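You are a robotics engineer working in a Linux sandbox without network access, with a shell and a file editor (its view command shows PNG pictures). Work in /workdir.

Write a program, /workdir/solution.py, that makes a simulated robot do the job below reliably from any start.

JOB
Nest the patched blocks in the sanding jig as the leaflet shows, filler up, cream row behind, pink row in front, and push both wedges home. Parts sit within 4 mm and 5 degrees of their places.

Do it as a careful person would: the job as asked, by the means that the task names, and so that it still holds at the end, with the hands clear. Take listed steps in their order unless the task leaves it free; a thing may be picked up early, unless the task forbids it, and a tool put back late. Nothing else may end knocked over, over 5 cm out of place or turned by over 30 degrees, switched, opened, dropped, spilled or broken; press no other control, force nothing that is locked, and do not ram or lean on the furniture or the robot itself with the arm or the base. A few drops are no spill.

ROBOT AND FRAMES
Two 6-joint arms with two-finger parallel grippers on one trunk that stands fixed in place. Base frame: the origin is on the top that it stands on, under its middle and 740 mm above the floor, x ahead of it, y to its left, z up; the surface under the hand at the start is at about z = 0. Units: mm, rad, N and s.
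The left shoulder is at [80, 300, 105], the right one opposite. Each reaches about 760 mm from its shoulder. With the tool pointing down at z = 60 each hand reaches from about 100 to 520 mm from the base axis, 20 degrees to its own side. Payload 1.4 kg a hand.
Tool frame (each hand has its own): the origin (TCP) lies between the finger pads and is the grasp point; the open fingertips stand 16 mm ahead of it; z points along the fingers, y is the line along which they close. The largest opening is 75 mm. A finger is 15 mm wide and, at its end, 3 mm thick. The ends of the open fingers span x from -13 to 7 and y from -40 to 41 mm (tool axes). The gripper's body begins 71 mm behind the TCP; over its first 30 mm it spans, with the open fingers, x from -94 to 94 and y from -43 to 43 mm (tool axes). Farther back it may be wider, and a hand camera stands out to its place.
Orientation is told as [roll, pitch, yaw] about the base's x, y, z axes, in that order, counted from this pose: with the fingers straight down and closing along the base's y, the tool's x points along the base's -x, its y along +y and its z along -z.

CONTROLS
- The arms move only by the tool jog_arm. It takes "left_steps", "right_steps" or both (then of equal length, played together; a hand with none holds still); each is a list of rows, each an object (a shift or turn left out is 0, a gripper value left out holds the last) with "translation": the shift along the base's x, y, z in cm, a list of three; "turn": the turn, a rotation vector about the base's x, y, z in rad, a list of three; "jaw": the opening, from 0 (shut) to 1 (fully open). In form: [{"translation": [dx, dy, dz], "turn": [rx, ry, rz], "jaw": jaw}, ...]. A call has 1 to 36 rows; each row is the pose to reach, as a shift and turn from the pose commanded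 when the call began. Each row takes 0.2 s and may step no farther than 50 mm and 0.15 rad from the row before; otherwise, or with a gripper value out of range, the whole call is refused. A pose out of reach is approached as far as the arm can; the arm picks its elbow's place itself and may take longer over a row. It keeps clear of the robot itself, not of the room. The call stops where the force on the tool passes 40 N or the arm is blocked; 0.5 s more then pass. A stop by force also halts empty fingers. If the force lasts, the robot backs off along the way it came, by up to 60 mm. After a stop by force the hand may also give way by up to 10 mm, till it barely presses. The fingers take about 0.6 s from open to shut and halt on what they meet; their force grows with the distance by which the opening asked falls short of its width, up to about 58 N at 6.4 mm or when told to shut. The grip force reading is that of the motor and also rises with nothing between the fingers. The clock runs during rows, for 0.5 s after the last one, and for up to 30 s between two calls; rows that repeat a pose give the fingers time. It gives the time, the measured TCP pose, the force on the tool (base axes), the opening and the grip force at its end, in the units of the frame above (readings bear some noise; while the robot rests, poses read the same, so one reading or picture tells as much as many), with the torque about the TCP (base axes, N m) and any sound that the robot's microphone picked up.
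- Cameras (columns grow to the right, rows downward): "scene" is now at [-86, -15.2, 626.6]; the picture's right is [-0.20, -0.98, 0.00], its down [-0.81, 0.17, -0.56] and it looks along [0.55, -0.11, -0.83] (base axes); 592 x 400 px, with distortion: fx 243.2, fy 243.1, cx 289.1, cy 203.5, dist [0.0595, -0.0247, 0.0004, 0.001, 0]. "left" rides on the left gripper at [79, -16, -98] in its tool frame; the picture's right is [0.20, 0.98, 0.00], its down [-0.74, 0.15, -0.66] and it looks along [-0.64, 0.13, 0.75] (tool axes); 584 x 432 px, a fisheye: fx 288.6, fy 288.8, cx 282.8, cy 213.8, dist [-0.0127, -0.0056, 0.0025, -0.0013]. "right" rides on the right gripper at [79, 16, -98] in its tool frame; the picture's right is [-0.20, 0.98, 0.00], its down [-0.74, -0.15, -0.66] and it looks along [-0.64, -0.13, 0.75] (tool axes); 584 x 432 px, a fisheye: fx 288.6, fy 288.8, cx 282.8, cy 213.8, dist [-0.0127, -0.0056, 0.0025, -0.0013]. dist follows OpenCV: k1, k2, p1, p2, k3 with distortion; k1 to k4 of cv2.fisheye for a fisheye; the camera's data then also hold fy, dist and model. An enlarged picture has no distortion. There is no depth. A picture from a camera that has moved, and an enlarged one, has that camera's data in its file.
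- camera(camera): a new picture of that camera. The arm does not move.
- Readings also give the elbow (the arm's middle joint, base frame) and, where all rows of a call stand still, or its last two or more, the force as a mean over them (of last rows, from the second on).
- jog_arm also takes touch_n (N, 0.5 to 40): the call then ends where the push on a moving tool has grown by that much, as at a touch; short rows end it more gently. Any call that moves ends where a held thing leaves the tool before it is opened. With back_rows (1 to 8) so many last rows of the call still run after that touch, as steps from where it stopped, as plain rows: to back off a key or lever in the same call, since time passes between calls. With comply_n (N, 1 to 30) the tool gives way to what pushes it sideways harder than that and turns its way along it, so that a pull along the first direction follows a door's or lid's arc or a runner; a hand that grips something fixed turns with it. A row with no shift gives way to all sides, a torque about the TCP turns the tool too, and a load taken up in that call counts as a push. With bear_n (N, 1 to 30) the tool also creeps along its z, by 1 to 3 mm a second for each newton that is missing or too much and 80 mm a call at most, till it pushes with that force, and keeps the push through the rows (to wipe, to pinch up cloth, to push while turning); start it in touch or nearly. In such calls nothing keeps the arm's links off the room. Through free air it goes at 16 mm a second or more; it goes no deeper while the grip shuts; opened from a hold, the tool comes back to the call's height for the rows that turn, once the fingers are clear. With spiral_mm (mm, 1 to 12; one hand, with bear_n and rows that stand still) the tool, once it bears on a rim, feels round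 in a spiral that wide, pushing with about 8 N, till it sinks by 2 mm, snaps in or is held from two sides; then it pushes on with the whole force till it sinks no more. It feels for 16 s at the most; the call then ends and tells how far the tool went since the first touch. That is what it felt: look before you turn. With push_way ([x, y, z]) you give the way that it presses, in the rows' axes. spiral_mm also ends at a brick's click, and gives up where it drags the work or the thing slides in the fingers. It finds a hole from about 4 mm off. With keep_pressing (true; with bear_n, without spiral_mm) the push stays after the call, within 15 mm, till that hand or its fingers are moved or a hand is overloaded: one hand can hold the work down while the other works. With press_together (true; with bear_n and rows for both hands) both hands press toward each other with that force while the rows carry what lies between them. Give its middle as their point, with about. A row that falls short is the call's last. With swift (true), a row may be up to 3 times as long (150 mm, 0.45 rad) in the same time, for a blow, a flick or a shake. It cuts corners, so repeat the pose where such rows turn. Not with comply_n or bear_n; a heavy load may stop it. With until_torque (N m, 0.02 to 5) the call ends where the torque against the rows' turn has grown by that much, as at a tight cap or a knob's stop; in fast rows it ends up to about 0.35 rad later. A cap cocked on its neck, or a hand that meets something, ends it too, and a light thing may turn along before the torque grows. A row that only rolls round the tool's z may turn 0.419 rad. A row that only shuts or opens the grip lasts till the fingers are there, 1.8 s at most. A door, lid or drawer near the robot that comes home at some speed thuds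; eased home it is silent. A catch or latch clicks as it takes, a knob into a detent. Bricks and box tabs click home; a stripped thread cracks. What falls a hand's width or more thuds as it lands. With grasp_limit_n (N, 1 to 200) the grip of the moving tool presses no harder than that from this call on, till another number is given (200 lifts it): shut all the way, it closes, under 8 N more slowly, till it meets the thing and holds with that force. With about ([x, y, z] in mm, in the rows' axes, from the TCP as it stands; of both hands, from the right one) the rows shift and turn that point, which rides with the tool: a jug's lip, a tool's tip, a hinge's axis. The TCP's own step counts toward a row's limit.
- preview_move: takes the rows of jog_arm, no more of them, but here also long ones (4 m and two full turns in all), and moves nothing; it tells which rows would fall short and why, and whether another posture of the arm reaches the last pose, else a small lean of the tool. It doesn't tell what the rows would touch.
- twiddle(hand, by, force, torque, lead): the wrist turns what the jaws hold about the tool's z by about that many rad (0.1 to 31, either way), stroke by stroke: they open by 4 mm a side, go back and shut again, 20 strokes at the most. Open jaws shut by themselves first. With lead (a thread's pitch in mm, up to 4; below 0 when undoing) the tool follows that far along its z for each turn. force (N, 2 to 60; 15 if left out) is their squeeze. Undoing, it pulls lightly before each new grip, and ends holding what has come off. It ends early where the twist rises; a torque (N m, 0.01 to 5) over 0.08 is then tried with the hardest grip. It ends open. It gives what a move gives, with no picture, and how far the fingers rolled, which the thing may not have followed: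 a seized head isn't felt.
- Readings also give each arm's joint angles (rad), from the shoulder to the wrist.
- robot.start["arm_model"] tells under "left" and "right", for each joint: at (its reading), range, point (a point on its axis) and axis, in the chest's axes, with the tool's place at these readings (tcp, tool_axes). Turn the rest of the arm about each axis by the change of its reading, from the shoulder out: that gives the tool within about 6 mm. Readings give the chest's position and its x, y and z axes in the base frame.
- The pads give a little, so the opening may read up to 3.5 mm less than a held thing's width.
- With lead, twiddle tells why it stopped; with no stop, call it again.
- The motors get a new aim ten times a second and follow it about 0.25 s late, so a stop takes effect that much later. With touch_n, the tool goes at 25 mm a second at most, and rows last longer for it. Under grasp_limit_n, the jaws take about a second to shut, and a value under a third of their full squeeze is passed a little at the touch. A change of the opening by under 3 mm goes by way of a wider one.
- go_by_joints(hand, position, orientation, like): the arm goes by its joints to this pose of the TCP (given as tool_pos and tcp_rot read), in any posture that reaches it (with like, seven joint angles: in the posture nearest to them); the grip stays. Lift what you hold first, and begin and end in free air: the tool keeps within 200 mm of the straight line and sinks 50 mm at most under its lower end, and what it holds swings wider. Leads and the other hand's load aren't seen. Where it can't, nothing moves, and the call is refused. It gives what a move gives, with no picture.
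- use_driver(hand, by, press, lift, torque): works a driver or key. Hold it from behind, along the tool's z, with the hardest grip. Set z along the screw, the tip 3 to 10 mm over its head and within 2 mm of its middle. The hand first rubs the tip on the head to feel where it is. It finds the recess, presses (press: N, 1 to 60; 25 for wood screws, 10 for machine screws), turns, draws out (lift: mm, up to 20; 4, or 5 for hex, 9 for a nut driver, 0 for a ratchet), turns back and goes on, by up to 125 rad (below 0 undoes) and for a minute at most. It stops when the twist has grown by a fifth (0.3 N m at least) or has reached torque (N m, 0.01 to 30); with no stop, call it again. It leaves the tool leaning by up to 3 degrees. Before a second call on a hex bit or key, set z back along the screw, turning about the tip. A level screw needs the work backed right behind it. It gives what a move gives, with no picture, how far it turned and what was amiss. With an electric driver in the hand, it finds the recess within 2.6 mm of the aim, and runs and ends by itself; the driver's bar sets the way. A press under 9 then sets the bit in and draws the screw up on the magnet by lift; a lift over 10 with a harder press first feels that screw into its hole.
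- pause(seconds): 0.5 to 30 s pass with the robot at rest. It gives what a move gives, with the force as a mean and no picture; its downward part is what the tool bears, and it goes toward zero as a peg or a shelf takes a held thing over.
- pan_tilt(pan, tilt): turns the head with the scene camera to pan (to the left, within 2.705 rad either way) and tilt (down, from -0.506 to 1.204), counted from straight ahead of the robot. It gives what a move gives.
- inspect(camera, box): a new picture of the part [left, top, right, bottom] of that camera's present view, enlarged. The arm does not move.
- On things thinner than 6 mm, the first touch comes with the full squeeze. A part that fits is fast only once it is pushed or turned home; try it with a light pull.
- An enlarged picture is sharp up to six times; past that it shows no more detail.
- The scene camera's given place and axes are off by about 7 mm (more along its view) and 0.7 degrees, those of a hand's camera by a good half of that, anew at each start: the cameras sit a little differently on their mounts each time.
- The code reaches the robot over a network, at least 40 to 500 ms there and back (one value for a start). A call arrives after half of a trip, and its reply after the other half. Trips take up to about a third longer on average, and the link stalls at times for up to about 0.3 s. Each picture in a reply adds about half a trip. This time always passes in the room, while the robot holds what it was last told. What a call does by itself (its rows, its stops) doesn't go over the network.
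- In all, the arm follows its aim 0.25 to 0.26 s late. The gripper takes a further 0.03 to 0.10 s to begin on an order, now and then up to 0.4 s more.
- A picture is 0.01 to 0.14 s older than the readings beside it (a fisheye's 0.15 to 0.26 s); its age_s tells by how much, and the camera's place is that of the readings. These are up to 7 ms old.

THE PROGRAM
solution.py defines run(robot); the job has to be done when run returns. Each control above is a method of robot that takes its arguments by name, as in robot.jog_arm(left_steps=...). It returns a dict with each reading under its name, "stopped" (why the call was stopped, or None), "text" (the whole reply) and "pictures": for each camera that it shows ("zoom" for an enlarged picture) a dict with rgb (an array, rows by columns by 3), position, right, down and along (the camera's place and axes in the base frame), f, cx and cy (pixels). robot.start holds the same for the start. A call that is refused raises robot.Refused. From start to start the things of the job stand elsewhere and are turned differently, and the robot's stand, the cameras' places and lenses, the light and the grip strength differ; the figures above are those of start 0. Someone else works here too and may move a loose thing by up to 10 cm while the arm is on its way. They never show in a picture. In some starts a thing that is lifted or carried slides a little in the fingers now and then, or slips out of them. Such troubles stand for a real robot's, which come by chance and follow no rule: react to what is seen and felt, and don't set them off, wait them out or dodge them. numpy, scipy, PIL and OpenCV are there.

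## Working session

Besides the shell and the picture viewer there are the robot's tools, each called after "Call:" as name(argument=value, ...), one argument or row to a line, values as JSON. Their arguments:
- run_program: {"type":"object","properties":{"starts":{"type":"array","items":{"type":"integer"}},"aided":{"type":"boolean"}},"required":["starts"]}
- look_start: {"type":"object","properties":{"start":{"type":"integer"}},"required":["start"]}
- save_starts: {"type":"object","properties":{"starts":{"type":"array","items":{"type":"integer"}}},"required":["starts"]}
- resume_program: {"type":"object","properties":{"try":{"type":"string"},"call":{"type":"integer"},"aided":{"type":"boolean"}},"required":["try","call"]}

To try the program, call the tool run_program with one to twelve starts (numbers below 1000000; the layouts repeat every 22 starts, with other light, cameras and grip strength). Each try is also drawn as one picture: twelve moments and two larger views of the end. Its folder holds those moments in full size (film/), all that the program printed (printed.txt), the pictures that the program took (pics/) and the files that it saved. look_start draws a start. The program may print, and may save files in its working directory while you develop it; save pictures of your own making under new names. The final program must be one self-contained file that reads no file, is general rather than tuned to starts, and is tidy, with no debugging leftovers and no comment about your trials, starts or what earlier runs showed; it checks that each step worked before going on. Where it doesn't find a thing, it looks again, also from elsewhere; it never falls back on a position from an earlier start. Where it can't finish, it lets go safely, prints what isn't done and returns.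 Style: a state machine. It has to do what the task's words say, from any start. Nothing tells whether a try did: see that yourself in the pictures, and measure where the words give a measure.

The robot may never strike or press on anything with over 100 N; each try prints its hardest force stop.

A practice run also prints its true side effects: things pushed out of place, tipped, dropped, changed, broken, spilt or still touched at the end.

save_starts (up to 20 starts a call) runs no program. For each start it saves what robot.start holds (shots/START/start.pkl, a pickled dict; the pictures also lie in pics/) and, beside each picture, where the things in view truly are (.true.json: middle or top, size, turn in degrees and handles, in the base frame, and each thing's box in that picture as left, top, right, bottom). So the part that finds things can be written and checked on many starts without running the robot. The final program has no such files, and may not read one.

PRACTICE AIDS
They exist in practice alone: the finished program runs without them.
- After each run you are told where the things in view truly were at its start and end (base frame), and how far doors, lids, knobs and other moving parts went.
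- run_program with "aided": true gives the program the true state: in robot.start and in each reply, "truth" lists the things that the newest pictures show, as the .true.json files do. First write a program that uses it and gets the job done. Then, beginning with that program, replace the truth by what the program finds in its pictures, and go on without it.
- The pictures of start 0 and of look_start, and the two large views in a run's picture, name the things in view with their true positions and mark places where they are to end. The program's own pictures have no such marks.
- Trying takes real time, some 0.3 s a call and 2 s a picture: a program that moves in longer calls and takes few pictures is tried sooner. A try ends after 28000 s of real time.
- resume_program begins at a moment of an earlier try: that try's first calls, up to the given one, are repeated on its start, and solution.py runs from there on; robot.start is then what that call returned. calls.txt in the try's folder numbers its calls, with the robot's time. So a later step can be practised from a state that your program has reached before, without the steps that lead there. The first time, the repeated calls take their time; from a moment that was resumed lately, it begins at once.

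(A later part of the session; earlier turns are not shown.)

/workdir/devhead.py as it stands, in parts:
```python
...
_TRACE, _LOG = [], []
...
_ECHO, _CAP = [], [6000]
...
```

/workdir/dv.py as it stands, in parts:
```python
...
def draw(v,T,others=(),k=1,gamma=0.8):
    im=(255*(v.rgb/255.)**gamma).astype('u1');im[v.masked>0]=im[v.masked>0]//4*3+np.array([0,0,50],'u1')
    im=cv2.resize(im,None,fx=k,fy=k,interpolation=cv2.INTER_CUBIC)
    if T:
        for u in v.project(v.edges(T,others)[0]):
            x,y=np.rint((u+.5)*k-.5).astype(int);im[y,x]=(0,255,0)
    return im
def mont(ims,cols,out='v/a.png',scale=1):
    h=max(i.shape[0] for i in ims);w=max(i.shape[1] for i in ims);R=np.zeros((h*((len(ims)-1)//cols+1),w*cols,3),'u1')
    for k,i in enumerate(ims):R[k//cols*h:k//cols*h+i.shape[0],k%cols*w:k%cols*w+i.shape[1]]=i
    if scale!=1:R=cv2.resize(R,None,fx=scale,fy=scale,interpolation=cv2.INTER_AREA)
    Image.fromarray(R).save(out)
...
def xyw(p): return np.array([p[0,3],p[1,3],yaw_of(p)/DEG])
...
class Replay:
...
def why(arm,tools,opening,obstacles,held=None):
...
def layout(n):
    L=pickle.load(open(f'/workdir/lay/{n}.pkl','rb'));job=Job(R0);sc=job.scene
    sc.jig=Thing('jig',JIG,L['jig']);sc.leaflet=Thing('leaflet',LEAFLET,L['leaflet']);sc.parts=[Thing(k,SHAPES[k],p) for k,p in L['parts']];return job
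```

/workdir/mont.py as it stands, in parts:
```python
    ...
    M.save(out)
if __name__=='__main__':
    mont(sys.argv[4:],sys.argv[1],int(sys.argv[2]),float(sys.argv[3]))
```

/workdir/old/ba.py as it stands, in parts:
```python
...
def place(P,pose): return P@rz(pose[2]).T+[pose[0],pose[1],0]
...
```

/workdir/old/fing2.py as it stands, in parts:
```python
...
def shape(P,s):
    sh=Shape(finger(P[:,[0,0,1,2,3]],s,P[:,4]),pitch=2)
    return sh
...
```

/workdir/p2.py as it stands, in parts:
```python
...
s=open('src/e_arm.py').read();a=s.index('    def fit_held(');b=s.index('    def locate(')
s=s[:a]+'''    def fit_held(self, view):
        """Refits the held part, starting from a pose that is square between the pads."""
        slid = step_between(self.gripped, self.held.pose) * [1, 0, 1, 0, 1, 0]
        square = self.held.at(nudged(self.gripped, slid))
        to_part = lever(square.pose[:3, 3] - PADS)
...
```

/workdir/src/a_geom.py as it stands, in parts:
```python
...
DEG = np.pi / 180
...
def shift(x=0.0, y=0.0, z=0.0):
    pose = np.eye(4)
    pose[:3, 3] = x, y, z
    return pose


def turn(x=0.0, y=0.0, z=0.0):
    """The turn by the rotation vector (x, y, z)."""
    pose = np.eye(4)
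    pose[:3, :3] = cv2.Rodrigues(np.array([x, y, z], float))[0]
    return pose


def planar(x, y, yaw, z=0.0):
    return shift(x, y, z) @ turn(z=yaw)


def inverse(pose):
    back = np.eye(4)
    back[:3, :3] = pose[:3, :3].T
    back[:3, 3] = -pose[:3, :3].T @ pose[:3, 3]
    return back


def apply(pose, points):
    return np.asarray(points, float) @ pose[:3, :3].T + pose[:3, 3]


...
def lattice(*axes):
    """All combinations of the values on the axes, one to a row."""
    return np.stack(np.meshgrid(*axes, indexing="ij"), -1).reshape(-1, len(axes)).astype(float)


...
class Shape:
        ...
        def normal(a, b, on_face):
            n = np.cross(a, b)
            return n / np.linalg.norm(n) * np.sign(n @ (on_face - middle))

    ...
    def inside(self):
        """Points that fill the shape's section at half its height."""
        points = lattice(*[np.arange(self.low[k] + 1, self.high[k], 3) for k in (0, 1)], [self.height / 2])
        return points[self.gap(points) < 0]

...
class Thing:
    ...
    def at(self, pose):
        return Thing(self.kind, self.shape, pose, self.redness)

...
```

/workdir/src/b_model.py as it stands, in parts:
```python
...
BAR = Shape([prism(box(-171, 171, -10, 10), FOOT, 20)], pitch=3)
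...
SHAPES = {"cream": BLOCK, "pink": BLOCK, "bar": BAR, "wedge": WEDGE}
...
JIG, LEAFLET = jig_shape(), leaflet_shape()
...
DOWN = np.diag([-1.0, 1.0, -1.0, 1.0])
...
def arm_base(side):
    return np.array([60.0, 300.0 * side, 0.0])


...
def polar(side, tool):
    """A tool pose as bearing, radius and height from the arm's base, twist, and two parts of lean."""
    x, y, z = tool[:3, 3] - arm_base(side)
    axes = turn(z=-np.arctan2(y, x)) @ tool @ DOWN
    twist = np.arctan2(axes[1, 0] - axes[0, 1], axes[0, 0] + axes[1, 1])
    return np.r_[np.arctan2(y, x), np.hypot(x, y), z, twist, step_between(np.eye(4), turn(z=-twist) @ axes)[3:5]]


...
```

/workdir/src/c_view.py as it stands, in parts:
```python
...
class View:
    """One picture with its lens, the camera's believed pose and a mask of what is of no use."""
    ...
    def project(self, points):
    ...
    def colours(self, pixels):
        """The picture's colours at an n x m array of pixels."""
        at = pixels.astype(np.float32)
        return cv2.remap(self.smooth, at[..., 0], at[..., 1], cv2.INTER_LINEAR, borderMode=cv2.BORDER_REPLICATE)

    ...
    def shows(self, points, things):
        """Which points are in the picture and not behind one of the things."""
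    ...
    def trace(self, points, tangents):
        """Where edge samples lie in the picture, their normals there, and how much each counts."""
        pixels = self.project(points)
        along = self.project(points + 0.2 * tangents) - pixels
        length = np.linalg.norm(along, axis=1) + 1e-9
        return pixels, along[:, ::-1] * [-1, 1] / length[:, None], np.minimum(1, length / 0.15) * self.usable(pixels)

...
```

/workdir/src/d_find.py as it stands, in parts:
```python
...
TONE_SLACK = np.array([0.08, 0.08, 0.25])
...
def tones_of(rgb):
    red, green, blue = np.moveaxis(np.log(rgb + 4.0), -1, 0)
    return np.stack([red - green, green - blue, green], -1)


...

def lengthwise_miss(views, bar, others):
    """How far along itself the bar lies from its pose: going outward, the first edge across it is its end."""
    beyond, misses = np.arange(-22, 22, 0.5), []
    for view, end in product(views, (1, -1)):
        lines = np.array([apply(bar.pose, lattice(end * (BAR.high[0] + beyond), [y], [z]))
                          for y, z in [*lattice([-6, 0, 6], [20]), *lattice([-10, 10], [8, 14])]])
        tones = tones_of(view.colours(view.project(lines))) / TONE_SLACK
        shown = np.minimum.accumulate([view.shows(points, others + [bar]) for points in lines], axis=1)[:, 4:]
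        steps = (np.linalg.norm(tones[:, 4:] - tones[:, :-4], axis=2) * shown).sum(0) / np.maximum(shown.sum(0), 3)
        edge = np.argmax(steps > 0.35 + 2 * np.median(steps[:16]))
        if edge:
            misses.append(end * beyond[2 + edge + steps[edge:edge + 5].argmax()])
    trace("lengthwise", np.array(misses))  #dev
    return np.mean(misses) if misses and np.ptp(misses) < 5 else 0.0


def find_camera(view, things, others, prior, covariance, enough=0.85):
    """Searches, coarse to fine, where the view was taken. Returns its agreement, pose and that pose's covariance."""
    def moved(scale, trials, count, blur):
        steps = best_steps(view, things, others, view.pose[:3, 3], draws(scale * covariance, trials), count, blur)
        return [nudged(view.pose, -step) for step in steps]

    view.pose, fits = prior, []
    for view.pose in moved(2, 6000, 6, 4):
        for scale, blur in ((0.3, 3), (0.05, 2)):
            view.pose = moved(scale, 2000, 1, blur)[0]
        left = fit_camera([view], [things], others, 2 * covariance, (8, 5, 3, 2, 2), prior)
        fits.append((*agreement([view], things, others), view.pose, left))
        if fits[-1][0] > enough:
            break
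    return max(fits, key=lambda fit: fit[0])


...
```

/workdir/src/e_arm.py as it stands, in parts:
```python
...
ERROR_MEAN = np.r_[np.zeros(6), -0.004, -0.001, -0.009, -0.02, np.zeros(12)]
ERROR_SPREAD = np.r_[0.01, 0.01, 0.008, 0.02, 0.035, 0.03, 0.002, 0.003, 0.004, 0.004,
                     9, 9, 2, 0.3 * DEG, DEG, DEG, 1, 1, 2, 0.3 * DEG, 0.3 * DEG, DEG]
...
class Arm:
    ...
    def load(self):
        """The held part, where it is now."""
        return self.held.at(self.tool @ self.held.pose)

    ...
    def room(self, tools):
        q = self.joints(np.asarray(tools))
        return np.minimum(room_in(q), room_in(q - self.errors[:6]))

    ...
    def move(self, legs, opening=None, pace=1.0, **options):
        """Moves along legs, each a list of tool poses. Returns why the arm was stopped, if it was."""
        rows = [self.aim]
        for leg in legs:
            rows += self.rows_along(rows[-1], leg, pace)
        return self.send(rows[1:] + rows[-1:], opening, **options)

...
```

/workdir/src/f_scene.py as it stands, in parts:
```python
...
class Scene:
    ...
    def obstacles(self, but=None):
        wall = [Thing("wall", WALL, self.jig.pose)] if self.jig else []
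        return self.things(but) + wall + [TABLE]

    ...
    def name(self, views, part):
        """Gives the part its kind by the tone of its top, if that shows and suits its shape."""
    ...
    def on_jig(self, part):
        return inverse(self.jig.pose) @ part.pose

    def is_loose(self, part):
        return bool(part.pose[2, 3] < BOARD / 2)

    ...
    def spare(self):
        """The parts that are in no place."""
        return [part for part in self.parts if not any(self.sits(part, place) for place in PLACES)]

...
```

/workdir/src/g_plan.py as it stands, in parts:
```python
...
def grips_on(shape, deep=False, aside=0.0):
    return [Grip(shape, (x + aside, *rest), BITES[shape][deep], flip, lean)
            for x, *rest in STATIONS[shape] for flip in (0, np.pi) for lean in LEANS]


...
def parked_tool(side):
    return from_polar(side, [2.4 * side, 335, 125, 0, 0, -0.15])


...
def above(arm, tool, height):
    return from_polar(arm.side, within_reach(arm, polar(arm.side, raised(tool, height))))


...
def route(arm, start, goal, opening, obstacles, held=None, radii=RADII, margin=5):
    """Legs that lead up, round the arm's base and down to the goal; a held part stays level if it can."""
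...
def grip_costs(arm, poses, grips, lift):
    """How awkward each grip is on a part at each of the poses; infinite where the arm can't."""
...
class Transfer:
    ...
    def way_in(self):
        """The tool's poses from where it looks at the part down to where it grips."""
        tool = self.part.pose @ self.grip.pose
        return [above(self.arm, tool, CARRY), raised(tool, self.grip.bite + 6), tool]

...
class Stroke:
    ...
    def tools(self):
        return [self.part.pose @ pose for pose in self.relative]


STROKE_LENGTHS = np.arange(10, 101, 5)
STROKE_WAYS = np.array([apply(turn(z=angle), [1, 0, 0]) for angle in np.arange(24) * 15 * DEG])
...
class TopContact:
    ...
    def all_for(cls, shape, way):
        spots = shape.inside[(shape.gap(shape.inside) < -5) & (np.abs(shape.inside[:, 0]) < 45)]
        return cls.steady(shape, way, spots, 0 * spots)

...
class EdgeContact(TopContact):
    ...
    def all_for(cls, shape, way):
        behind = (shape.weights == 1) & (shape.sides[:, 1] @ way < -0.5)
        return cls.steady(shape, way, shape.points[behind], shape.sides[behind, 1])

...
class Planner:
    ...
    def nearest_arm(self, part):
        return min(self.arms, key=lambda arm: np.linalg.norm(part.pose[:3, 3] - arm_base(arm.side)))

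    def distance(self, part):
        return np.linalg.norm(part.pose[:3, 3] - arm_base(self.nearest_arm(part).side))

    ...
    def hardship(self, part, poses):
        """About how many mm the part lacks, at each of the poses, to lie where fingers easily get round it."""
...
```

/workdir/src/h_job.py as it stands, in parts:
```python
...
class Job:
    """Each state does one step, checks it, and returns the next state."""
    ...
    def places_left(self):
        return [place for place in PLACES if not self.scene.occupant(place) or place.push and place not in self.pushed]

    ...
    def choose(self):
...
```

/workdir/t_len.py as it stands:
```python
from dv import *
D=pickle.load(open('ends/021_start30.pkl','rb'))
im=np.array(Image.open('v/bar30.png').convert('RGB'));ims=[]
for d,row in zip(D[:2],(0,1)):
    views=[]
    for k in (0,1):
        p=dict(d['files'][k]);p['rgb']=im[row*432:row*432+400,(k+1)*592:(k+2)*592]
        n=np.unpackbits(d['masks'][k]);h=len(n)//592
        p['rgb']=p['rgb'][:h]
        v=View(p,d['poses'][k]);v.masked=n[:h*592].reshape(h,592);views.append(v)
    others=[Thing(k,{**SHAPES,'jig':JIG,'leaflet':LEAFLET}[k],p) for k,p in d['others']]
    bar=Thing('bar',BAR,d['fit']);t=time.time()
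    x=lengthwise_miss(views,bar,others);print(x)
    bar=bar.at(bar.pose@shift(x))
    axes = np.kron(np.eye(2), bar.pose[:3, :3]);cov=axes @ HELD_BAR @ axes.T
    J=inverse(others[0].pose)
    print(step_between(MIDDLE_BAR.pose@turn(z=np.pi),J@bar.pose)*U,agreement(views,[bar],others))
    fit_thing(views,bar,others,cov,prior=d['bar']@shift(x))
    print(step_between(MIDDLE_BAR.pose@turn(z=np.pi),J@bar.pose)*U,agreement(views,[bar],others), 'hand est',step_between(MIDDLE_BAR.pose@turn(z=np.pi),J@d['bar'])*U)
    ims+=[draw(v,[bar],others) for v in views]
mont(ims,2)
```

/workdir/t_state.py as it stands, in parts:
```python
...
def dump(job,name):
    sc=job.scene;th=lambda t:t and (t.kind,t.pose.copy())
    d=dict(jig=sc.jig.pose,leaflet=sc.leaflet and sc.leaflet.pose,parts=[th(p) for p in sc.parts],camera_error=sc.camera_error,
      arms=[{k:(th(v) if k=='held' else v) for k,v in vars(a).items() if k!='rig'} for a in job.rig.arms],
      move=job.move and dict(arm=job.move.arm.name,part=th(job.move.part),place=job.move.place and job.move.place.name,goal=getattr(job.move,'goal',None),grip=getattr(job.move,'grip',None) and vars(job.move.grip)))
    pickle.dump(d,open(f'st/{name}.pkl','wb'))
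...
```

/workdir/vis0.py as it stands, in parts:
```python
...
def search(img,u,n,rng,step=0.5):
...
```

```bash
cd /workdir; grep -E "PLAN|TROUBLE" runs/022_start81/trace.txt | cut -c1-190 | sed 's/  */ /g' | head -60; for r in runs/022_*; do echo $r $(grep -h "lengthwise" $r/trace.txt | sed 's/.*lengthwise//; s/  */ /g' | tr -d '\n'); done
```

```text
[29] PLAN None approach left cream [-309.33 239.94 80.22] [-420. 175. 90.] 51.80 [ 0.35 425.27 31.78 0.27 -0. -0.17] [ 0.57 327.93 31.78 0.21 0. -0.17]
[47] PLAN None Side left pink [-247.26 373.71 118.24] [ 0.31 601.14 27.29 1.61 -0.52 -0. ] [ 0.33 496.55 27.29 1.59 -0.52 -0. ] [-299.89 288.68 118.24]
[49] TROUBLE the pink block is not where it was
[59] PLAN None Side left pink [-135.25 311.87 94.64] [ 0.08 603.41 27.29 1.62 -0.52 -0. ] [ 0.14 502.69 27.29 1.57 -0.52 -0. ] [-217.52 255.03 94.64]
[73] PLAN None Side left cream [-63. 265.48 98.72] [ -0.06 620.1 26.1 1.62 -0.7 -0. ] [ 0.05 534.86 26.1 1.51 -0.7 -0. ] [-161.84 250.33 98.72]
[87] PLAN None Side left pink [-238.07 460.3 127.29] [ 0.37 684.36 31.48 1.6 -0.87 -0. ] [ 0.41 582.91 31.48 1.55 -0.87 -0. ] [-299.25 381.19 127.29]
[101] PLAN None approach left pink [-220.69 256. 95.73] [-350. 210. 120.] 51.80 [ 0.19 481.93 32.05 0.69 0. -0.35] [ 0.41 381.79 32.05 0.91 0. -0.35]
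[115] PLAN None Side left cream [-147.46 428.58 -107.32] [ 0.23 702.71 30.53 2.03 -0.96 -0. ] [ 0.28 602.07 30.53 1.99 -0.96 -0. ] [-220.97 360.79 -107.32]
[129] PLAN None approach left cream [-218.6 361.16 -107.91] [-245. 210. -150.] 51.80 [ 0.3 569.71 31.49 0.18 -0. -0.61] [ 0.2 427.15 31.49 -0.46 -0. -0.61]
[143] PLAN None Edge left wedge [ 53.79 295.88 -66.1 ] [ -0.14 706.48 19.18 2.05 -1.05 0. ] [ -0.03 666.51 19.18 1.94 -1.05 0. ] [-20.85 324.67 -66.1 ]
[157] PLAN None approach left cream [-163.25 249.92 100.63] [-280. 280. 30.] 51.80 [ 0.09 510.78 31.81 0.88 0. -0.52] [ 0.34 471.46 31.81 -0.6 -0. -0.52]
[171] PLAN None Edge left wedge [-16.44 320.16 -65.27] [ -0.02 674.62 23.14 1.59 -0.87 0. ] [ -0. 582.4 23.14 1.57 -0.87 0. ] [-85.66 262.64 -65.27]
[186] PLAN None Side left wedge [-80.71 264.53 -64.42] [ -0.05 604.93 20.29 1.63 -0.52 -0. ] [ 0.09 538.05 20.29 1.49 -0.52 -0. ] [-180.42 272.24 -64.42]
[200] PLAN None Edge left pink [-37.06 414.3 -87.94] [ 0.11 730.44 24.21 -2. 1.13 -0. ] [ 0.08 630.15 24.21 -1.97 1.13 -0. ] [-83.92 325.96 -87.94]
[216] PLAN None Side left pink [-81.31 328.27 -87.9 ] [ 0.09 662.99 25.34 1.56 -0.79 0. ] [ 0.03 588.52 25.34 1.63 -0.79 0. ] [-99.16 250.29 -87.9 ]
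[230] PLAN middle bar approach left bar [-270.81 -36.35 93.54] [-47.5 0. -90. ] 36 [ -0.31 246.39 24.63 1.15 -0. 0.17] [ -0.46 466.4 42.63 -1.89 -0. 0.17]
[250] PLAN cream block 1 from the left approach left cream [-132.54 -283.91 -79.54] [-18. 124.65 90. ] 51.80 [ -1.13 378.86 38.5 2.1 -0. 0.61] [ -0.27 542.48 56.5 -2.09 -0
[268] PLAN None approach left cream [-316.98 -297.77 101.69] [-175. -280. 90.] 51.80 [ -1.48 223.58 32.05 -0.67 -0. -0.35] [ -1.16 338.76 32.05 -1.19 -0. -0.35]
[282] PLAN cream block 2 from the left approach left cream [-176.09 -278.95 90.02] [-18. 75.35 -90. ] 51.80 [ -1.15 336.37 38.88 1.94 -0. 0.52] [ -0.35 518.83 56.88 -2. -0
[298] PLAN cream block 6 from the left approach right cream [ 11.46 -383.7 -111.24] [ -18. -124.65 -90. ] 51.80 [ 0.4 202.43 39.28 0.02 -0. -0.17] [ 0.68 448.78 57.28 0.11
[315] PLAN None approach left cream [-420.31 175.31 90.01] [-175. -280. 90.] 51.80 [ 0.58 330.18 31. 0.21 0. 0. ] [ -1.18 341.42 31. 1.97 0. 0. ]
[331] PLAN cream block 5 from the left approach right cream [-175.8 -279.34 90.35] [-18. -75.35 90. ] 51.80 [ 1.15 312.73 39.55 -0.35 0. -0.35] [ 0.69 499.36 57.55 0.1 
[348] PLAN None approach left cream [-246.61 210.89 -149.4 ] [-140. -280. -120.] 51.80 [ 0.2 431.07 31.78 -0.45 -0. -0.17] [ -1.15 372.82 31.78 1.42 -0. -0.17]
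[364] PLAN cream block 4 from the left approach right cream [-140.37 -279.85 -120.21] [-18. -26.05 -90. ] 51.80 [ 1.04 300.93 39.31 -0.78 -0. -0.52] [ 0.7 546.67 57.31 0.09 
[381] PLAN None approach left cream [-279.94 280.17 30.39] [-420. 175. -0.] 51.80 [ 0.34 473.89 31.98 -0.59 -0. -0.26] [ 0.59 330.48 31.98 -1.37 -0. -0.26]
[397] PLAN cream block 3 from the left approach left cream [-419.63 173.88 0.36] [-18. 24.85 90. ] 51.80 [ 0.59 329.4 38.88 1.78 -0. 0.52] [ -0.44 501.08 56.88 -1.92 -0
[414] PLAN pink block 6 from the left approach right pink [ 5.63 -260.26 -106.76] [ -74. -124.65 -90. ] 51.80 [ 0.56 318.73 39.28 -0.07 -0. -0.17] [ 0.8 446.22 57.28 -0.02 
[432] PLAN pink block 5 from the left approach left pink [-349.76 209.57 119.8 ] [-74. -75.35 90. ] 51.80 [ 0.41 384.24 39.48 0.89 0. -0.26] [ -0.61 421.95 57.48 1.4 0. 
[449] PLAN pink block 1 from the left approach left pink [-235.12 -310.55 -105.95] [-74. 124.65 90. ] 51.80 [ -1.34 300.72 39.26 1.85 -0. 0.35] [ -0.21 496.18 57.26 -2.15 -0. 
[465] PLAN None approach left pink [-219.95 -421.98 -67.22] [-210. -350. 60.] 51.80 [ -1.57 382.36 31. -0.38 0. 0. ] [ -1.41 344.55 31. 1.67 -0. 0. ]
[482] PLAN pink block 2 from the left approach left pink [-211.14 -348.78 60.28] [-74. 75.35 -90. ] 51.80 [ -1.39 342.27 39.26 1.66 0. 0.26] [ -0.3 469.92 57.26 -2.06 -0. 
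[498] PLAN None Side left wedge [-179.21 268.56 -55.05] [ 0.1 544.22 21.02 1.62 -0.35 0. ] [ 0.21 456.75 21.02 1.51 -0.35 0. ] [-273.21 234.43 -55.05]
[513] PLAN None approach left pink [-298.77 379.77 129.45] [-420. 175. -0.] 51.80 [ 0.43 559.31 31. -2.1 -0. 0.61] [ 0.59 330.26 31. 1.77 0. 0.61]
[530] PLAN pink block 3 from the left approach left pink [-420.31 176.27 0.01] [-74. 26.05 90. ] 51.80 [ 0.59 331.75 39.13 1.77 0. 0.17] [ -0.39 449.44 57.13 -1.96 -0. 
[547] PLAN None approach left wedge [-237.62 203.51 17.4 ] [-245. 105. 90.] 54 [ 0.12 463.78 26.98 -0.6 0. -0.26] [ 0.09 380.53 26.98 0.7 0. -0.26]
[562] TROUBLE no part in sight can be brought to be the pink block 4 from the left
[572] TROUBLE no part in sight can be brought to be the pink block 4 from the left
[580] TROUBLE no part in sight can be brought to be the pink block 4 from the left
[588] TROUBLE no part in sight can be brought to be the pink block 4 from the left
[596] TROUBLE no part in sight can be brought to be the pink block 4 from the left
[604] TROUBLE no part in sight can be brought to be the pink block 4 from the left
[612] TROUBLE no part in sight can be brought to be the pink block 4 from the left
[620] TROUBLE no part in sight can be brought to be the pink block 4 from the left
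[628] TROUBLE no part in sight can be brought to be the pink block 4 from the left
[636] TROUBLE no part in sight can be brought to be the pink block 4 from the left
runs/022_start104 [0.] [0.] [-6.] [0.] [0.]
runs/022_start126 [-0.5] [0.] [0.] [0.] [0.] [0.]
runs/022_start24 [0.] [9. 0.] [-0.] [0.5]
runs/022_start27 [0.5] [-11.5] [-2.5] [13.] [-13.] [13.] [-12.5] [3.] [9.5] [-12.5] [-2.5] [13.5] [-1.5] [-0. 0.5] [-0. 0.]
runs/022_start43 [-0.] [-1.5] [-0.5] [0.5]
runs/022_start47 [-0.5] [-0.5] [-0.] [0.5 0. ]
runs/022_start52 [0.] [10.5 0. ] [-0.5] [-0.]
runs/022_start56 [-0.] [-0.5] [-0.] [0.5 0. ]
runs/022_start57 [-0.5 3.5] [11.5 1. ] [-2.5] [0.] [-0.5]
runs/022_start81 [-0.5] [-0.5]
runs/022_start82 [-0.5] [-5.] [0.] [0.] [0.] [0.]
runs/022_start85 [0.5] [14.5] [0.5] [13.] [0.5] [0.5] [-0.] [-0.]
```

View /workdir/runs/022_start81/film.png

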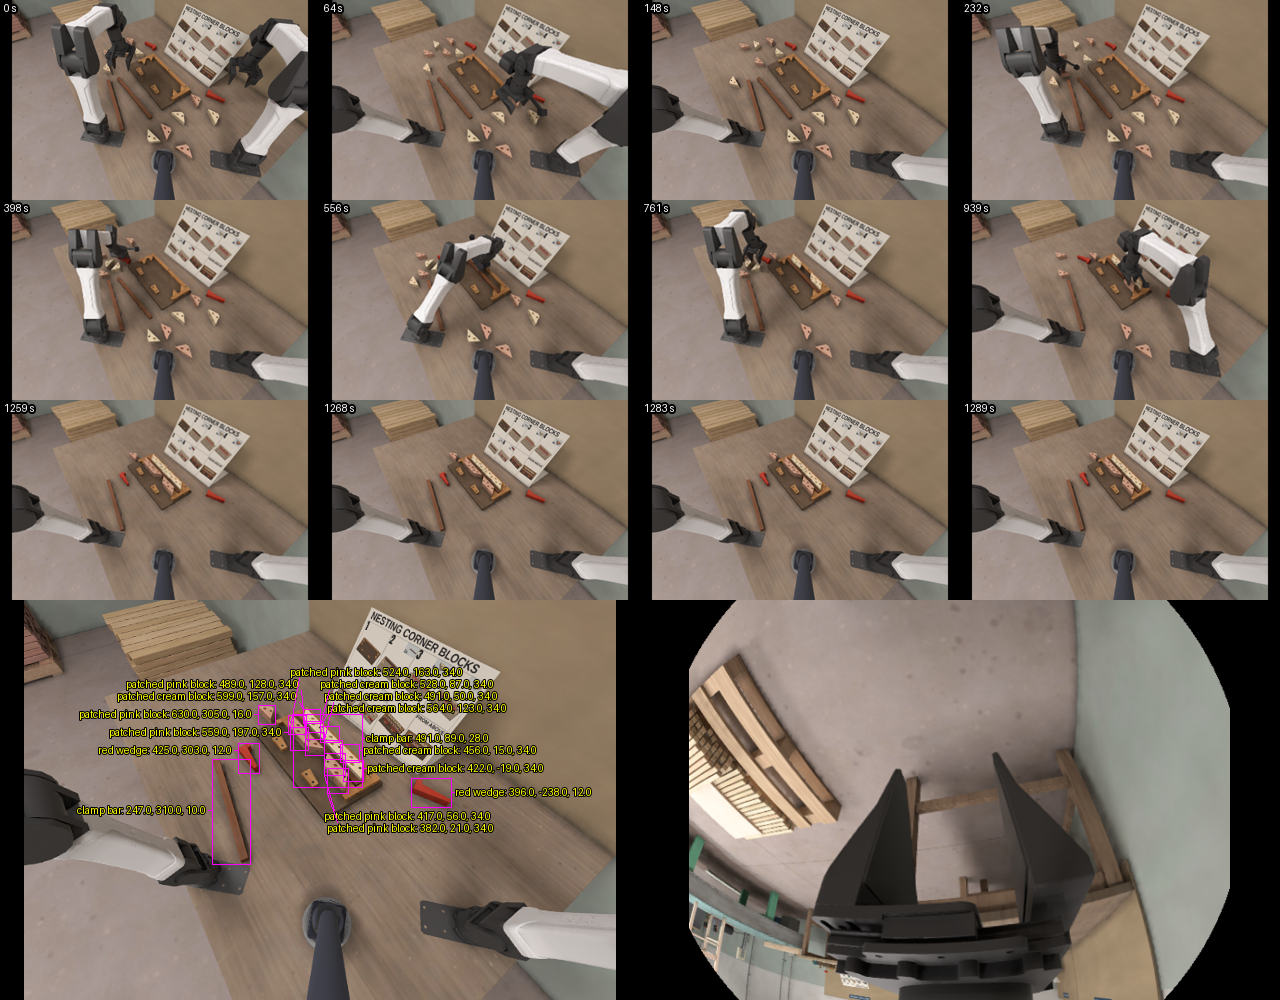

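```bash
cd /workdir && grep -n lengthwise runs/022_start27/trace.txt | head -3; grep lengthwise runs/022_start85/trace.txt | head -3; grep lengthwise runs/022_start52/trace.txt | head -2;  grep lengthwise runs/022_start104/trace.txt | head -3; cat > t_lendump.py <<'EOF'
"""t_lendump.py RUN stop: dumps what lengthwise_miss sees"""
from dv import *
import f_scene
run=sys.argv[1];r=Replay('runs/'+run,int(sys.argv[2]));devhead._ECHO[:]=[]
out=[];old=f_scene.lengthwise_miss
def spy(views,thing,others):
    res=old(views,thing,others)
    out.append(dict(call=r.k,files=[r.L[r.k-1][2]['pictures']['zoom'],r.L[r.k][2]['pictures']['zoom']],poses=[v.pose for v in views],masks=[np.packbits(v.masked) for v in views],
            fit=thing.pose,res=res,others=[(t.kind,t.pose) for t in others],tool=job.move.arm.tool))
    return res
f_scene.lengthwise_miss=spy
job=Job(r)
try: job.run()
except End: pass
pickle.dump(out,open(f'ends/{run}.pkl','wb'));print(run,r.k,len(out))
sc=job.scene
pickle.dump(dict(jig=sc.jig.pose,leaflet=sc.leaflet.pose,parts=[(p.kind,p.pose) for p in sc.parts],errors=[a.errors for a in job.rig.arms]),open(f'lay/{run}.pkl','wb'))
EOF
rm ends/021*; export SRC=/workdir/old/src_022; (for s in 81:565 27:400 52:400 104:100 24:400 ; do python3 t_lendump.py 022_start${s%:*} ${s#*:}; done | grep -v trouble) & (for s in 85:580 57:400 43:400 56:400; do python3 t_lendump.py 022_start${s%:*} ${s#*:}; done| grep -v trouble); wait
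```

```text
77:[43] lengthwise [0.5]
84:[48] lengthwise [-11.5]
91:[53] lengthwise [-2.5]
[206] lengthwise [0.5]
[211] lengthwise [14.5]
[215] lengthwise [0.5]
[45] lengthwise [0.]
[50] lengthwise [10.5  0. ]
[283] lengthwise [0.]
[288] lengthwise [0.]
[293] lengthwise [-6.]
022_start85 580 8
done: all parts sit in their places
022_start57 374 5
done: all parts sit in their places
022_start43 370 4
done: all parts sit in their places
022_start56 326 4
022_start81 565 2
022_start27 400 15
done: all parts sit in their places
022_start52 361 4
022_start104 100 0
done: all parts sit in their places
022_start24 355 4
```

```bash
cd /workdir && cat > t_len2.py <<'EOF'
from dv import *
devhead._ECHO.clear()
def cases():
    for f in sorted(glob.glob('ends/022*.pkl')):
        for d in pickle.load(open(f,'rb')):
            views=[]
            for k in (0,1):
                p=dict(d['files'][k]);p['rgb']=np.array(Image.open(p['file']).convert('RGB'))
                v=View(p,d['poses'][k]);v.masked=np.unpackbits(d['masks'][k])[:v.masked.size].reshape(v.masked.shape);views.append(v)
            others=[Thing(k,{**SHAPES,'jig':JIG,'leaflet':LEAFLET}[k],p) for k,p in d['others']]
            yield f[9:-4]+':'+str(d['call']),views,Thing('bar',BAR,d['fit']),others,d
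if __name__=='__main__':
    ims=[]
    for n,views,bar,others,d in cases():
        if n in sys.argv[1:]:
            for v in views:
                im=draw(v,[bar],others,k=2,gamma=1);e=max((1,-1),key=lambda e:-np.abs(v.project(apply(bar.pose,[e*140,0,10]))-[296,200]).sum())
                c=np.clip(v.project(apply(bar.pose,[e*171,0,10])).astype(int)*2,200,[984,600]);im=im[c[1]-150:c[1]+150,c[0]-200:c[0]+200].copy()
                cv2.putText(im,n,(2,16),0,.6,(255,255,0),2);ims.append(im)
    mont(ims,4)
EOF
python3 t_len2.py start27:48 start27:58 start85:211 start52:50 start57:50 start24:48 start24:50 start57:48
```

```text
(no output)
```

View /workdir/v/a.png

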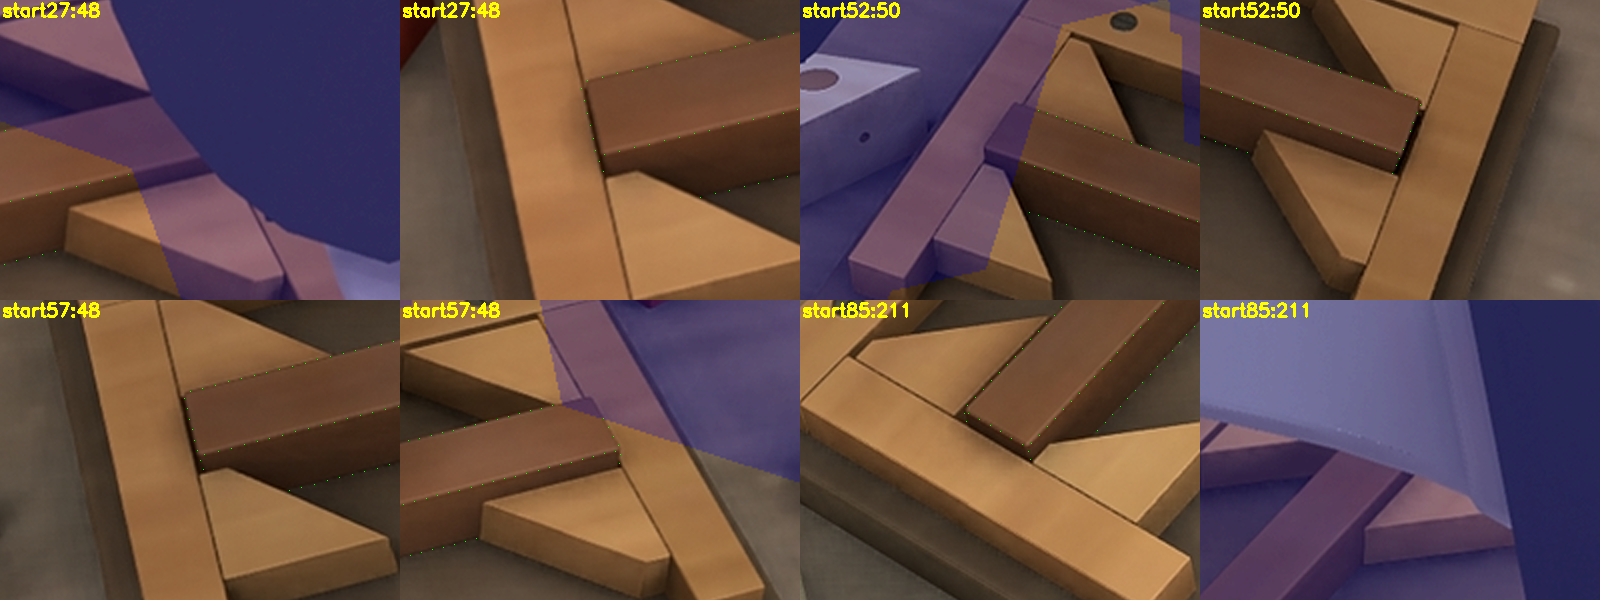

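```bash
cd /workdir && python3 - <<'EOF'
t=open('src/d_find.py').read()
a=t.index('def lengthwise_miss');b=t.index('def find_camera')
t=t[:a]+'''def lengthwise_miss(views, bar, others):
    """How far along itself the bar lies from its pose: going outward, the first edge across its top is its end."""
    beyond, misses = np.arange(-22, 22, 0.5), []
    for view, end in product(views, (1, -1)):
        lines = np.array([apply(bar.pose, lattice(end * (BAR.high[0] + beyond), [y], [BAR.height]))
                          for y in range(-6, 7, 3)])
        tones = tones_of(view.colours(view.project(lines))) / TONE_SLACK
        shown = np.minimum.accumulate([view.shows(points, others) for points in lines], axis=1)[:, 4:]
        steps = np.median(np.linalg.norm(tones[:, 4:] - tones[:, :-4], axis=2) * shown, axis=0)
        edge = np.argmax(steps > 0.35 + 2 * np.median(steps[:16]))
        if edge:
            misses.append(end * beyond[2 + edge + steps[edge:edge + 5].argmax()])
            trace("edge", misses[-1], float(np.median(steps[:16])), float(steps[:max(1, edge - 2)].max()), float(steps[edge:edge + 5].max()))  #dev
    return np.mean(misses) if misses and np.ptp(misses) < 5 else 0.0


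'''+t[b:]
open('src/d_find.py','w').write(t)
EOF
cat > t_len3.py <<'EOF'
from t_len2 import *
for n,views,bar,others,d in cases():
    devhead._TRACE.clear();x=lengthwise_miss(views,bar,others);print(n,d['res'],x,[l[5:] for l in devhead._TRACE])
EOF
python3 t_len3.py; python3 t_len.py 2>&1 | tail -3
```

```text
start24:44 0.0 0.0 ['edge 0.00 0.16 0.33 2.76']
start24:49 0.0 0.0 ['edge 0.00 0.15 0.34 9.12']
start24:287 0.0 -0.5 ['edge -0.50 0.18 0.30 1.99']
start24:292 0.5 0.5 ['edge 0.50 0.17 0.28 3.78']
start27:43 0.5 0.5 ['edge 0.50 0.17 0.36 2.35']
start27:48 -11.5 -1.5 ['edge -1.50 0.17 0.38 4.24']
start27:53 -2.5 10.5 ['edge 10.50 0.17 0.29 1.51']
start27:57 13.0 13.0 ['edge 13.00 0.16 0.29 1.88']
start27:62 -13.0 0.5 ['edge 0.50 0.21 0.33 1.80']
start27:66 13.0 13.5 ['edge 13.50 0.14 0.28 1.96']
start27:71 -12.5 -1.5 ['edge -1.50 0.17 0.34 2.11']
start27:76 3.0 13.0 ['edge 13.00 0.14 0.29 1.56']
start27:80 9.5 10.0 ['edge 10.00 0.18 0.30 2.07']
start27:85 -12.5 0.5 ['edge 0.50 0.19 0.36 1.79']
start27:90 -2.5 11.0 ['edge 11.00 0.15 0.29 1.63']
start27:94 13.5 13.5 ['edge 13.50 0.15 0.29 2.19']
start27:99 -1.5 -1.5 ['edge -1.50 0.14 0.27 3.27']
start27:334 0.25 0.5 ['edge 0.50 0.16 0.33 1.73']
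start27:339 0.0 -0.25 ['edge -0.50 0.16 0.33 2.39', 'edge 0.00 0.18 0.35 6.03']
start43:47 0.0 0.0 ['edge -0.00 0.15 0.31 2.39']
start43:52 -1.5 0.5 ['edge 0.50 0.18 0.35 3.37']
start43:285 -0.5 -0.5 ['edge -0.50 0.15 0.36 1.99']
start43:290 0.5 0.5 ['edge 0.50 0.20 0.33 6.34']
start52:45 0.0 0.0 ['edge 0.00 0.20 0.33 2.12']
start52:50 0.0 0.0 ['edge 0.00 0.18 0.41 9.95']
start52:296 -0.5 -0.5 ['edge -0.50 0.17 0.34 1.96']
start52:301 0.0 0.0 ['edge -0.00 0.21 0.35 5.83']
start56:44 0.0 0.0 ['edge -0.00 0.16 0.31 2.47']
start56:49 -0.5 0.0 ['edge -0.00 0.20 0.24 1.45']
start56:257 0.0 0.0 ['edge -0.00 0.18 0.30 1.80']
start56:262 0.25 0.0 ['edge -0.00 0.17 0.35 3.34', 'edge 0.00 0.15 0.27 2.28']
start57:43 1.5 -0.5 ['edge -0.50 0.19 0.30 2.52']
start57:48 0.0 0.25 ['edge 0.50 0.17 0.29 6.92', 'edge 0.00 0.14 0.36 1.47']
start57:291 -2.5 -2.5 ['edge -2.50 0.15 0.31 1.68']
start57:296 0.0 0.0 ['edge 0.00 0.21 0.34 6.11']
start57:301 -0.5 -0.5 ['edge -0.50 0.18 0.30 3.25']
start81:242 -0.5 -0.5 ['edge -0.50 0.17 0.33 2.23']
start81:247 -0.5 -0.5 ['edge -0.50 0.18 0.32 3.49']
start85:206 0.5 0.5 ['edge 0.50 0.17 0.32 2.56']
start85:211 14.5 0.0 ['edge -0.00 0.19 0.29 4.09']
start85:215 0.5 0.5 ['edge 0.50 0.20 0.31 2.48']
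start85:220 13.0 0.5 ['edge 0.50 0.18 0.29 3.92']
start85:224 0.5 0.5 ['edge 0.50 0.19 0.25 2.56']
start85:229 0.5 0.5 ['edge 0.50 0.17 0.34 3.83']
start85:535 0.0 0.0 ['edge -0.00 0.17 0.31 2.40']
start85:540 0.0 0.0 ['edge -0.00 0.17 0.35 3.44']
    D=pickle.load(open('ends/021_start30.pkl','rb'))
                  ~~~~^^^^^^^^^^^^^^^^^^^^^^^^^^^^^
FileNotFoundError: [Errno 2] No such file or directory: 'ends/021_start30.pkl'
```

```bash
cd /workdir && cat > t_stuck.py <<'EOF'
from dv import *
job=layout(sys.argv[1]);sc=job.scene;pl=job.planner
L=pickle.load(open(f'lay/{sys.argv[1]}.pkl','rb'))
for a,e in zip(job.rig.arms,L['errors']): a.errors=e
part=[p for p in sc.parts if p.kind=='pink' and sc.is_loose(p)][0];arm=pl.nearest_arm(part)
print(xyw(sc.on_jig(part)),pl.distance(part),pl.hardship(part,part.pose), 'arm base in jig',apply(inverse(sc.jig.pose),arm_base(1)))
grips=grips_on(part.shape,True);c=grip_costs(arm,part.pose,grips,22);print(c)
print(np.round(arm.room(part.pose@np.array([g.pose for g in grips])),2))
poses = part.pose @ np.array([[shift(*length * way) for length in STROKE_LENGTHS] for way in STROKE_WAYS])
gains = pl.hardship(part, part.pose) - pl.hardship(part, poses) - 0.05 * STROKE_LENGTHS
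gaps = pl.gaps(part, poses, part.shape.foot, 10)
print('gap now',pl.gaps(part, part.pose, part.shape.foot, 10))
gains[np.maximum.accumulate(gaps < pl.gaps(part, part.pose, part.shape.foot, 10) - 1, axis=1)] = 0
for g,w in zip(gains,STROKE_WAYS):
    if g.max()>5:
        print('way',sc.on_jig(part)[:3,:3]@w,g.max(),STROKE_LENGTHS[g.argmax()])
        for kind in (SideContact,EdgeContact,TopContact):
            for ct in kind.all_for(part.shape,w):
                length=STROKE_LENGTHS[g.argmax()]
                starts = ct.starts(part.pose, polar(arm.side, part.pose @ DOWN)[0])
                ends = shift(*(length + ct.gap) * (part.pose[:3, :3] @ w)) @ starts
                us = (np.minimum(arm.room(starts), arm.room(ends)) > 0.026)
                print('  ',kind.__name__,len(starts),us.sum(),[why(arm,[s,e],0,pl.obstacles(arm,part)) for s,e in list(zip(starts[us],ends[us]))[:2]])
EOF
python3 t_stuck.py 022_start81; cat t_plan.py
```

```text
[-100.22  251.58  -86.91] 558.6856817130496 43.737136342609915 arm base in jig [-489.66 -149.     -0.  ]
[ inf  inf  inf  inf  inf  inf  inf  inf  inf  inf  inf  inf  inf  inf  inf  inf  inf  inf  inf  inf  inf 2.2  1.89 1.81  inf  inf  inf  inf  inf  inf  inf  inf  inf  inf  inf  inf  inf  inf  inf
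  inf  inf  inf]
[-1.   -1.   -1.   -1.   -1.   -1.   -1.   -1.   -1.   -1.   -1.   -1.   -1.   -0.14 -0.13 -0.12 -0.12 -0.13 -0.14 -0.16 -0.19  0.33  0.26  0.17  0.04 -1.   -1.   -1.   -1.   -1.   -1.   -1.   -1.
 -1.   -1.   -1.   -1.   -1.   -1.   -1.   -1.   -1.  ]
gap now 10.0
"""dry planning on stored layouts"""
from dv import *
for n in sys.argv[1:]:
    job=layout(n);sc=job.scene;devhead._ECHO.clear()
    out=[];t0=time.time();cur={a:parked_tool(a.side) for a in job.rig.arms};worst=0
    for it in range(60):
        t1=time.time();job.place=(job.places_left()+[None])[0]
        try: s=job.choose()
        except Trouble as e:
            p=[p for p in sc.spare() if p.kind==job.place.kind];out.append('!!%s%s'%(job.place.kind,[xyw(sc.on_jig(q)).round().tolist() for q in p]))
            if not p: break
            p[0].pose=sc.jig.pose@job.place.pose;continue
        worst=max(worst,time.time()-t1)
        if s==job.review:break
        m=job.move;a=m.arm
        if s==job.push:
            out.append('push'+a.name[0]);m.part.pose=sc.jig.pose@job.place.pose;job.pushed.add(job.place);continue
        if s==job.slide:
            T=m.tools();d=T[2][:3,3]-T[1][:3,3];R=lambda p:np.linalg.norm(p[:3,3]-arm_base(a.side))
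            out.append('%s%s(%d>%d,len%d,lean%d,z%d)'%(m.top,m.part.kind[0],R(m.part.pose),R(m.expected),np.linalg.norm(d),np.degrees(np.arccos(-T[1][2,2])),apply(T[1],FINGERS[1].corners)[:,2].min()));m.part.pose=m.expected;continue
        ok=route(a,cur[a],m.way_in()[0],max(50,m.opening),job.planner.obstacles(a))
        cur={b:parked_tool(b.side) for b in job.rig.arms};cur[a]=above(a,m.goal@m.grip.pose,38)
        out.append(('' if m.place else 'S')+m.part.kind[0]+a.name[0].upper()+str(int(round(np.degrees(polar(a.side,m.goal@m.grip.pose)[5]))))+('' if ok else '!!route')+('' if m.opening>m.grip.width+12 else '~%d'%(m.opening-m.grip.width)))
        m.part.pose=m.goal if not m.place or m.place.push else sc.jig.pose@m.place.pose
    print(n,round(time.time()-t0),round(worst),' '.join(out),flush=True)
```

```bash
cd /workdir && cat > t_mklay.py <<'EOF'
from dv import *
import re
have={int(os.path.basename(f)[:-4]) for f in glob.glob('lay/[0-9]*.pkl') if '_' not in os.path.basename(f)}
for f in sorted(glob.glob('runs/0[12]*/trace.txt'))[::-1]:
    n=int(re.search(r'start(\d+)',f)[1])%22
    if n in have: continue
    jig=lf=None;parts=[]
    for l in open(f):
        if 'PLAN' in l: break
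        m=re.match(r'\[\d+\] (jig|leaflet|part (\w+)) \[(.*?)\]',l)
        if not m: continue
        x,y,w=map(float,m[3].split());p=planar(x,y,w*DEG)
        if m[1]=='jig': jig=p
        elif m[1]=='leaflet': lf=jig@p
        elif m[2]!='None': parts.append((m[2],jig@p))
    if len(parts)==16 and lf is not None:
        pickle.dump(dict(jig=jig,leaflet=lf,parts=parts),open(f'lay/{n}.pkl','wb'));have.add(n);print(n,f)
print(sorted(set(range(22))-have))
EOF
python3 t_mklay.py
cat > t_mc.py <<'EOF'
"""t_mc.py layout:seed ... : dry planning with noise"""
from dv import *
os.makedirs('mc',exist_ok=True)
def dump(sc,name): pickle.dump(dict(jig=sc.jig.pose,leaflet=sc.leaflet.pose,parts=[(p.kind,p.pose) for p in sc.parts],errors=[a.errors for a in sc.rig.arms]),open(f'lay/{name}.pkl','wb'))
def jiggle(job,part,pose,sample,gap):
    for _ in range(60):
        p=sample(pose)
        if job.planner.gaps(part,p,np.vstack([part.shape.foot,part.shape.inside[::5]]),10)>gap and job.planner.distance(part.at(p))<max(700,job.planner.distance(part.at(pose))+3): return p
    return pose
for arg in sys.argv[1:]:
    n,seed=arg.split(':');rng=np.random.default_rng(int(seed)*100+hash(int(n) if n.isdigit() else 0)%100)
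    job=layout(n);sc=job.scene;devhead._ECHO.clear()
    for a in job.rig.arms: a.errors=ERROR_MEAN+ERROR_SPREAD*rng.normal(size=22)*0.6
    out=[];t0=time.time();cur={a:parked_tool(a.side) for a in job.rig.arms};worst=0;when=rng.integers(0,rng.choice([4,20]));bad=False
    for it in range(95):
        t1=time.time();place=(job.places_left()+[None])[0]
        try: s=job.choose()
        except Trouble as e:
            p=[p for p in sc.spare() if p.kind==place.kind];out.append('!!%s%s'%(place.kind,[xyw(sc.on_jig(q)).round().tolist() for q in p]));bad=True;dump(sc,f'mc_{n}_{seed}');break
        worst=max(worst,time.time()-t1)
        if s==job.review:
            bad=bool(job.places_left())
            if bad: dump(sc,f'mc_{n}_{seed}')
            break
        m=job.move;a=m.arm
        if it==when and sc.is_loose(m.part):
            def far(p):
                t=rng.uniform(0,7);r=rng.uniform(40,100);return shift(r*np.cos(t),r*np.sin(t))@p@turn(z=rng.uniform(-.5,.5))
            m.part.pose=jiggle(job,m.part,m.part.pose,far,5);out.append('MOVED');continue
        if s==job.push:
            out.append('push'+a.name[0]);m.part.pose=sc.jig.pose@place.pose;job.pushed.add(place);continue
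        if s==job.slide:
            T=m.tools();d=T[2][:3,3]-T[1][:3,3];R=lambda p:np.linalg.norm(p[:3,3]-arm_base(a.side))
            out.append('%s%s(%d>%d)'%(m.top[0].lower()+'-',m.part.kind[0],R(m.part.pose),R(m.expected)))
            m.part.pose=jiggle(job,m.part,m.expected,lambda p:shift(*rng.normal(size=2)*4)@p@turn(z=rng.normal()*(.3 if m.part.kind=='wedge' else .1)),0.5);continue
        ok=route(a,cur[a],m.way_in()[0],max(50,m.opening),job.planner.obstacles(a))
        cur={b:parked_tool(b.side) for b in job.rig.arms};cur[a]=above(a,m.goal@m.grip.pose,38)
        out.append(('' if m.place else 'S')+m.part.kind[0]+a.name[0].upper()+('' if ok else '!route')+('' if m.opening>m.grip.width+12 else '~%d'%(m.opening-m.grip.width)))
        m.part.pose=shift(*rng.normal(size=2))@m.goal if not m.place or m.place.push else sc.jig.pose@m.place.pose
    print(arg,'BAD' if bad else 'ok',len(out),round(time.time()-t0),round(worst),' '.join(out) if bad or os.environ.get('V') else '',flush=True)
EOF
unset SRC; (timeout 560 python3 t_mc.py $(for s in 1 2 3 4 5 6 7 8 9 10; do echo 15:$s 16:$s 19:$s; done) > mc_a.txt 2>&1 &  timeout 560 python3 t_mc.py $(for s in 1 2 3 4; do for n in 0 1 2 3 4 5 6 7 8 9 10 11 12 13 14 17 18 20 21; do echo $n:$s; done; done) > mc_b.txt 2>&1; wait); cat mc_a.txt | cut -c1-600; grep -c ok mc_b.txt; grep -v ' ok ' mc_b.txt | cut -c1-500
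```

```text
13 runs/022_start57/trace.txt
12 runs/022_start56/trace.txt
21 runs/022_start43/trace.txt
20 runs/021_start20/trace.txt
1 runs/019_start23/trace.txt
6 runs/017_start6/trace.txt
18 runs/017_start18/trace.txt
17 runs/017_start17/trace.txt
14 runs/017_start14/trace.txt
[]
15:1 ok 36 53 6 
16:1 ok 41 47 3 
19:1 ok 37 38 3 
15:2 ok 36 35 7 
16:2 ok 41 49 3 
19:2 ok 32 26 2 
15:3 ok 37 38 3 
16:3 ok 45 60 3 
19:3 ok 36 38 2 
15:4 ok 36 49 9 
16:4 ok 38 39 3 
19:4 ok 35 32 6 
15:5 ok 36 46 9 
50
```

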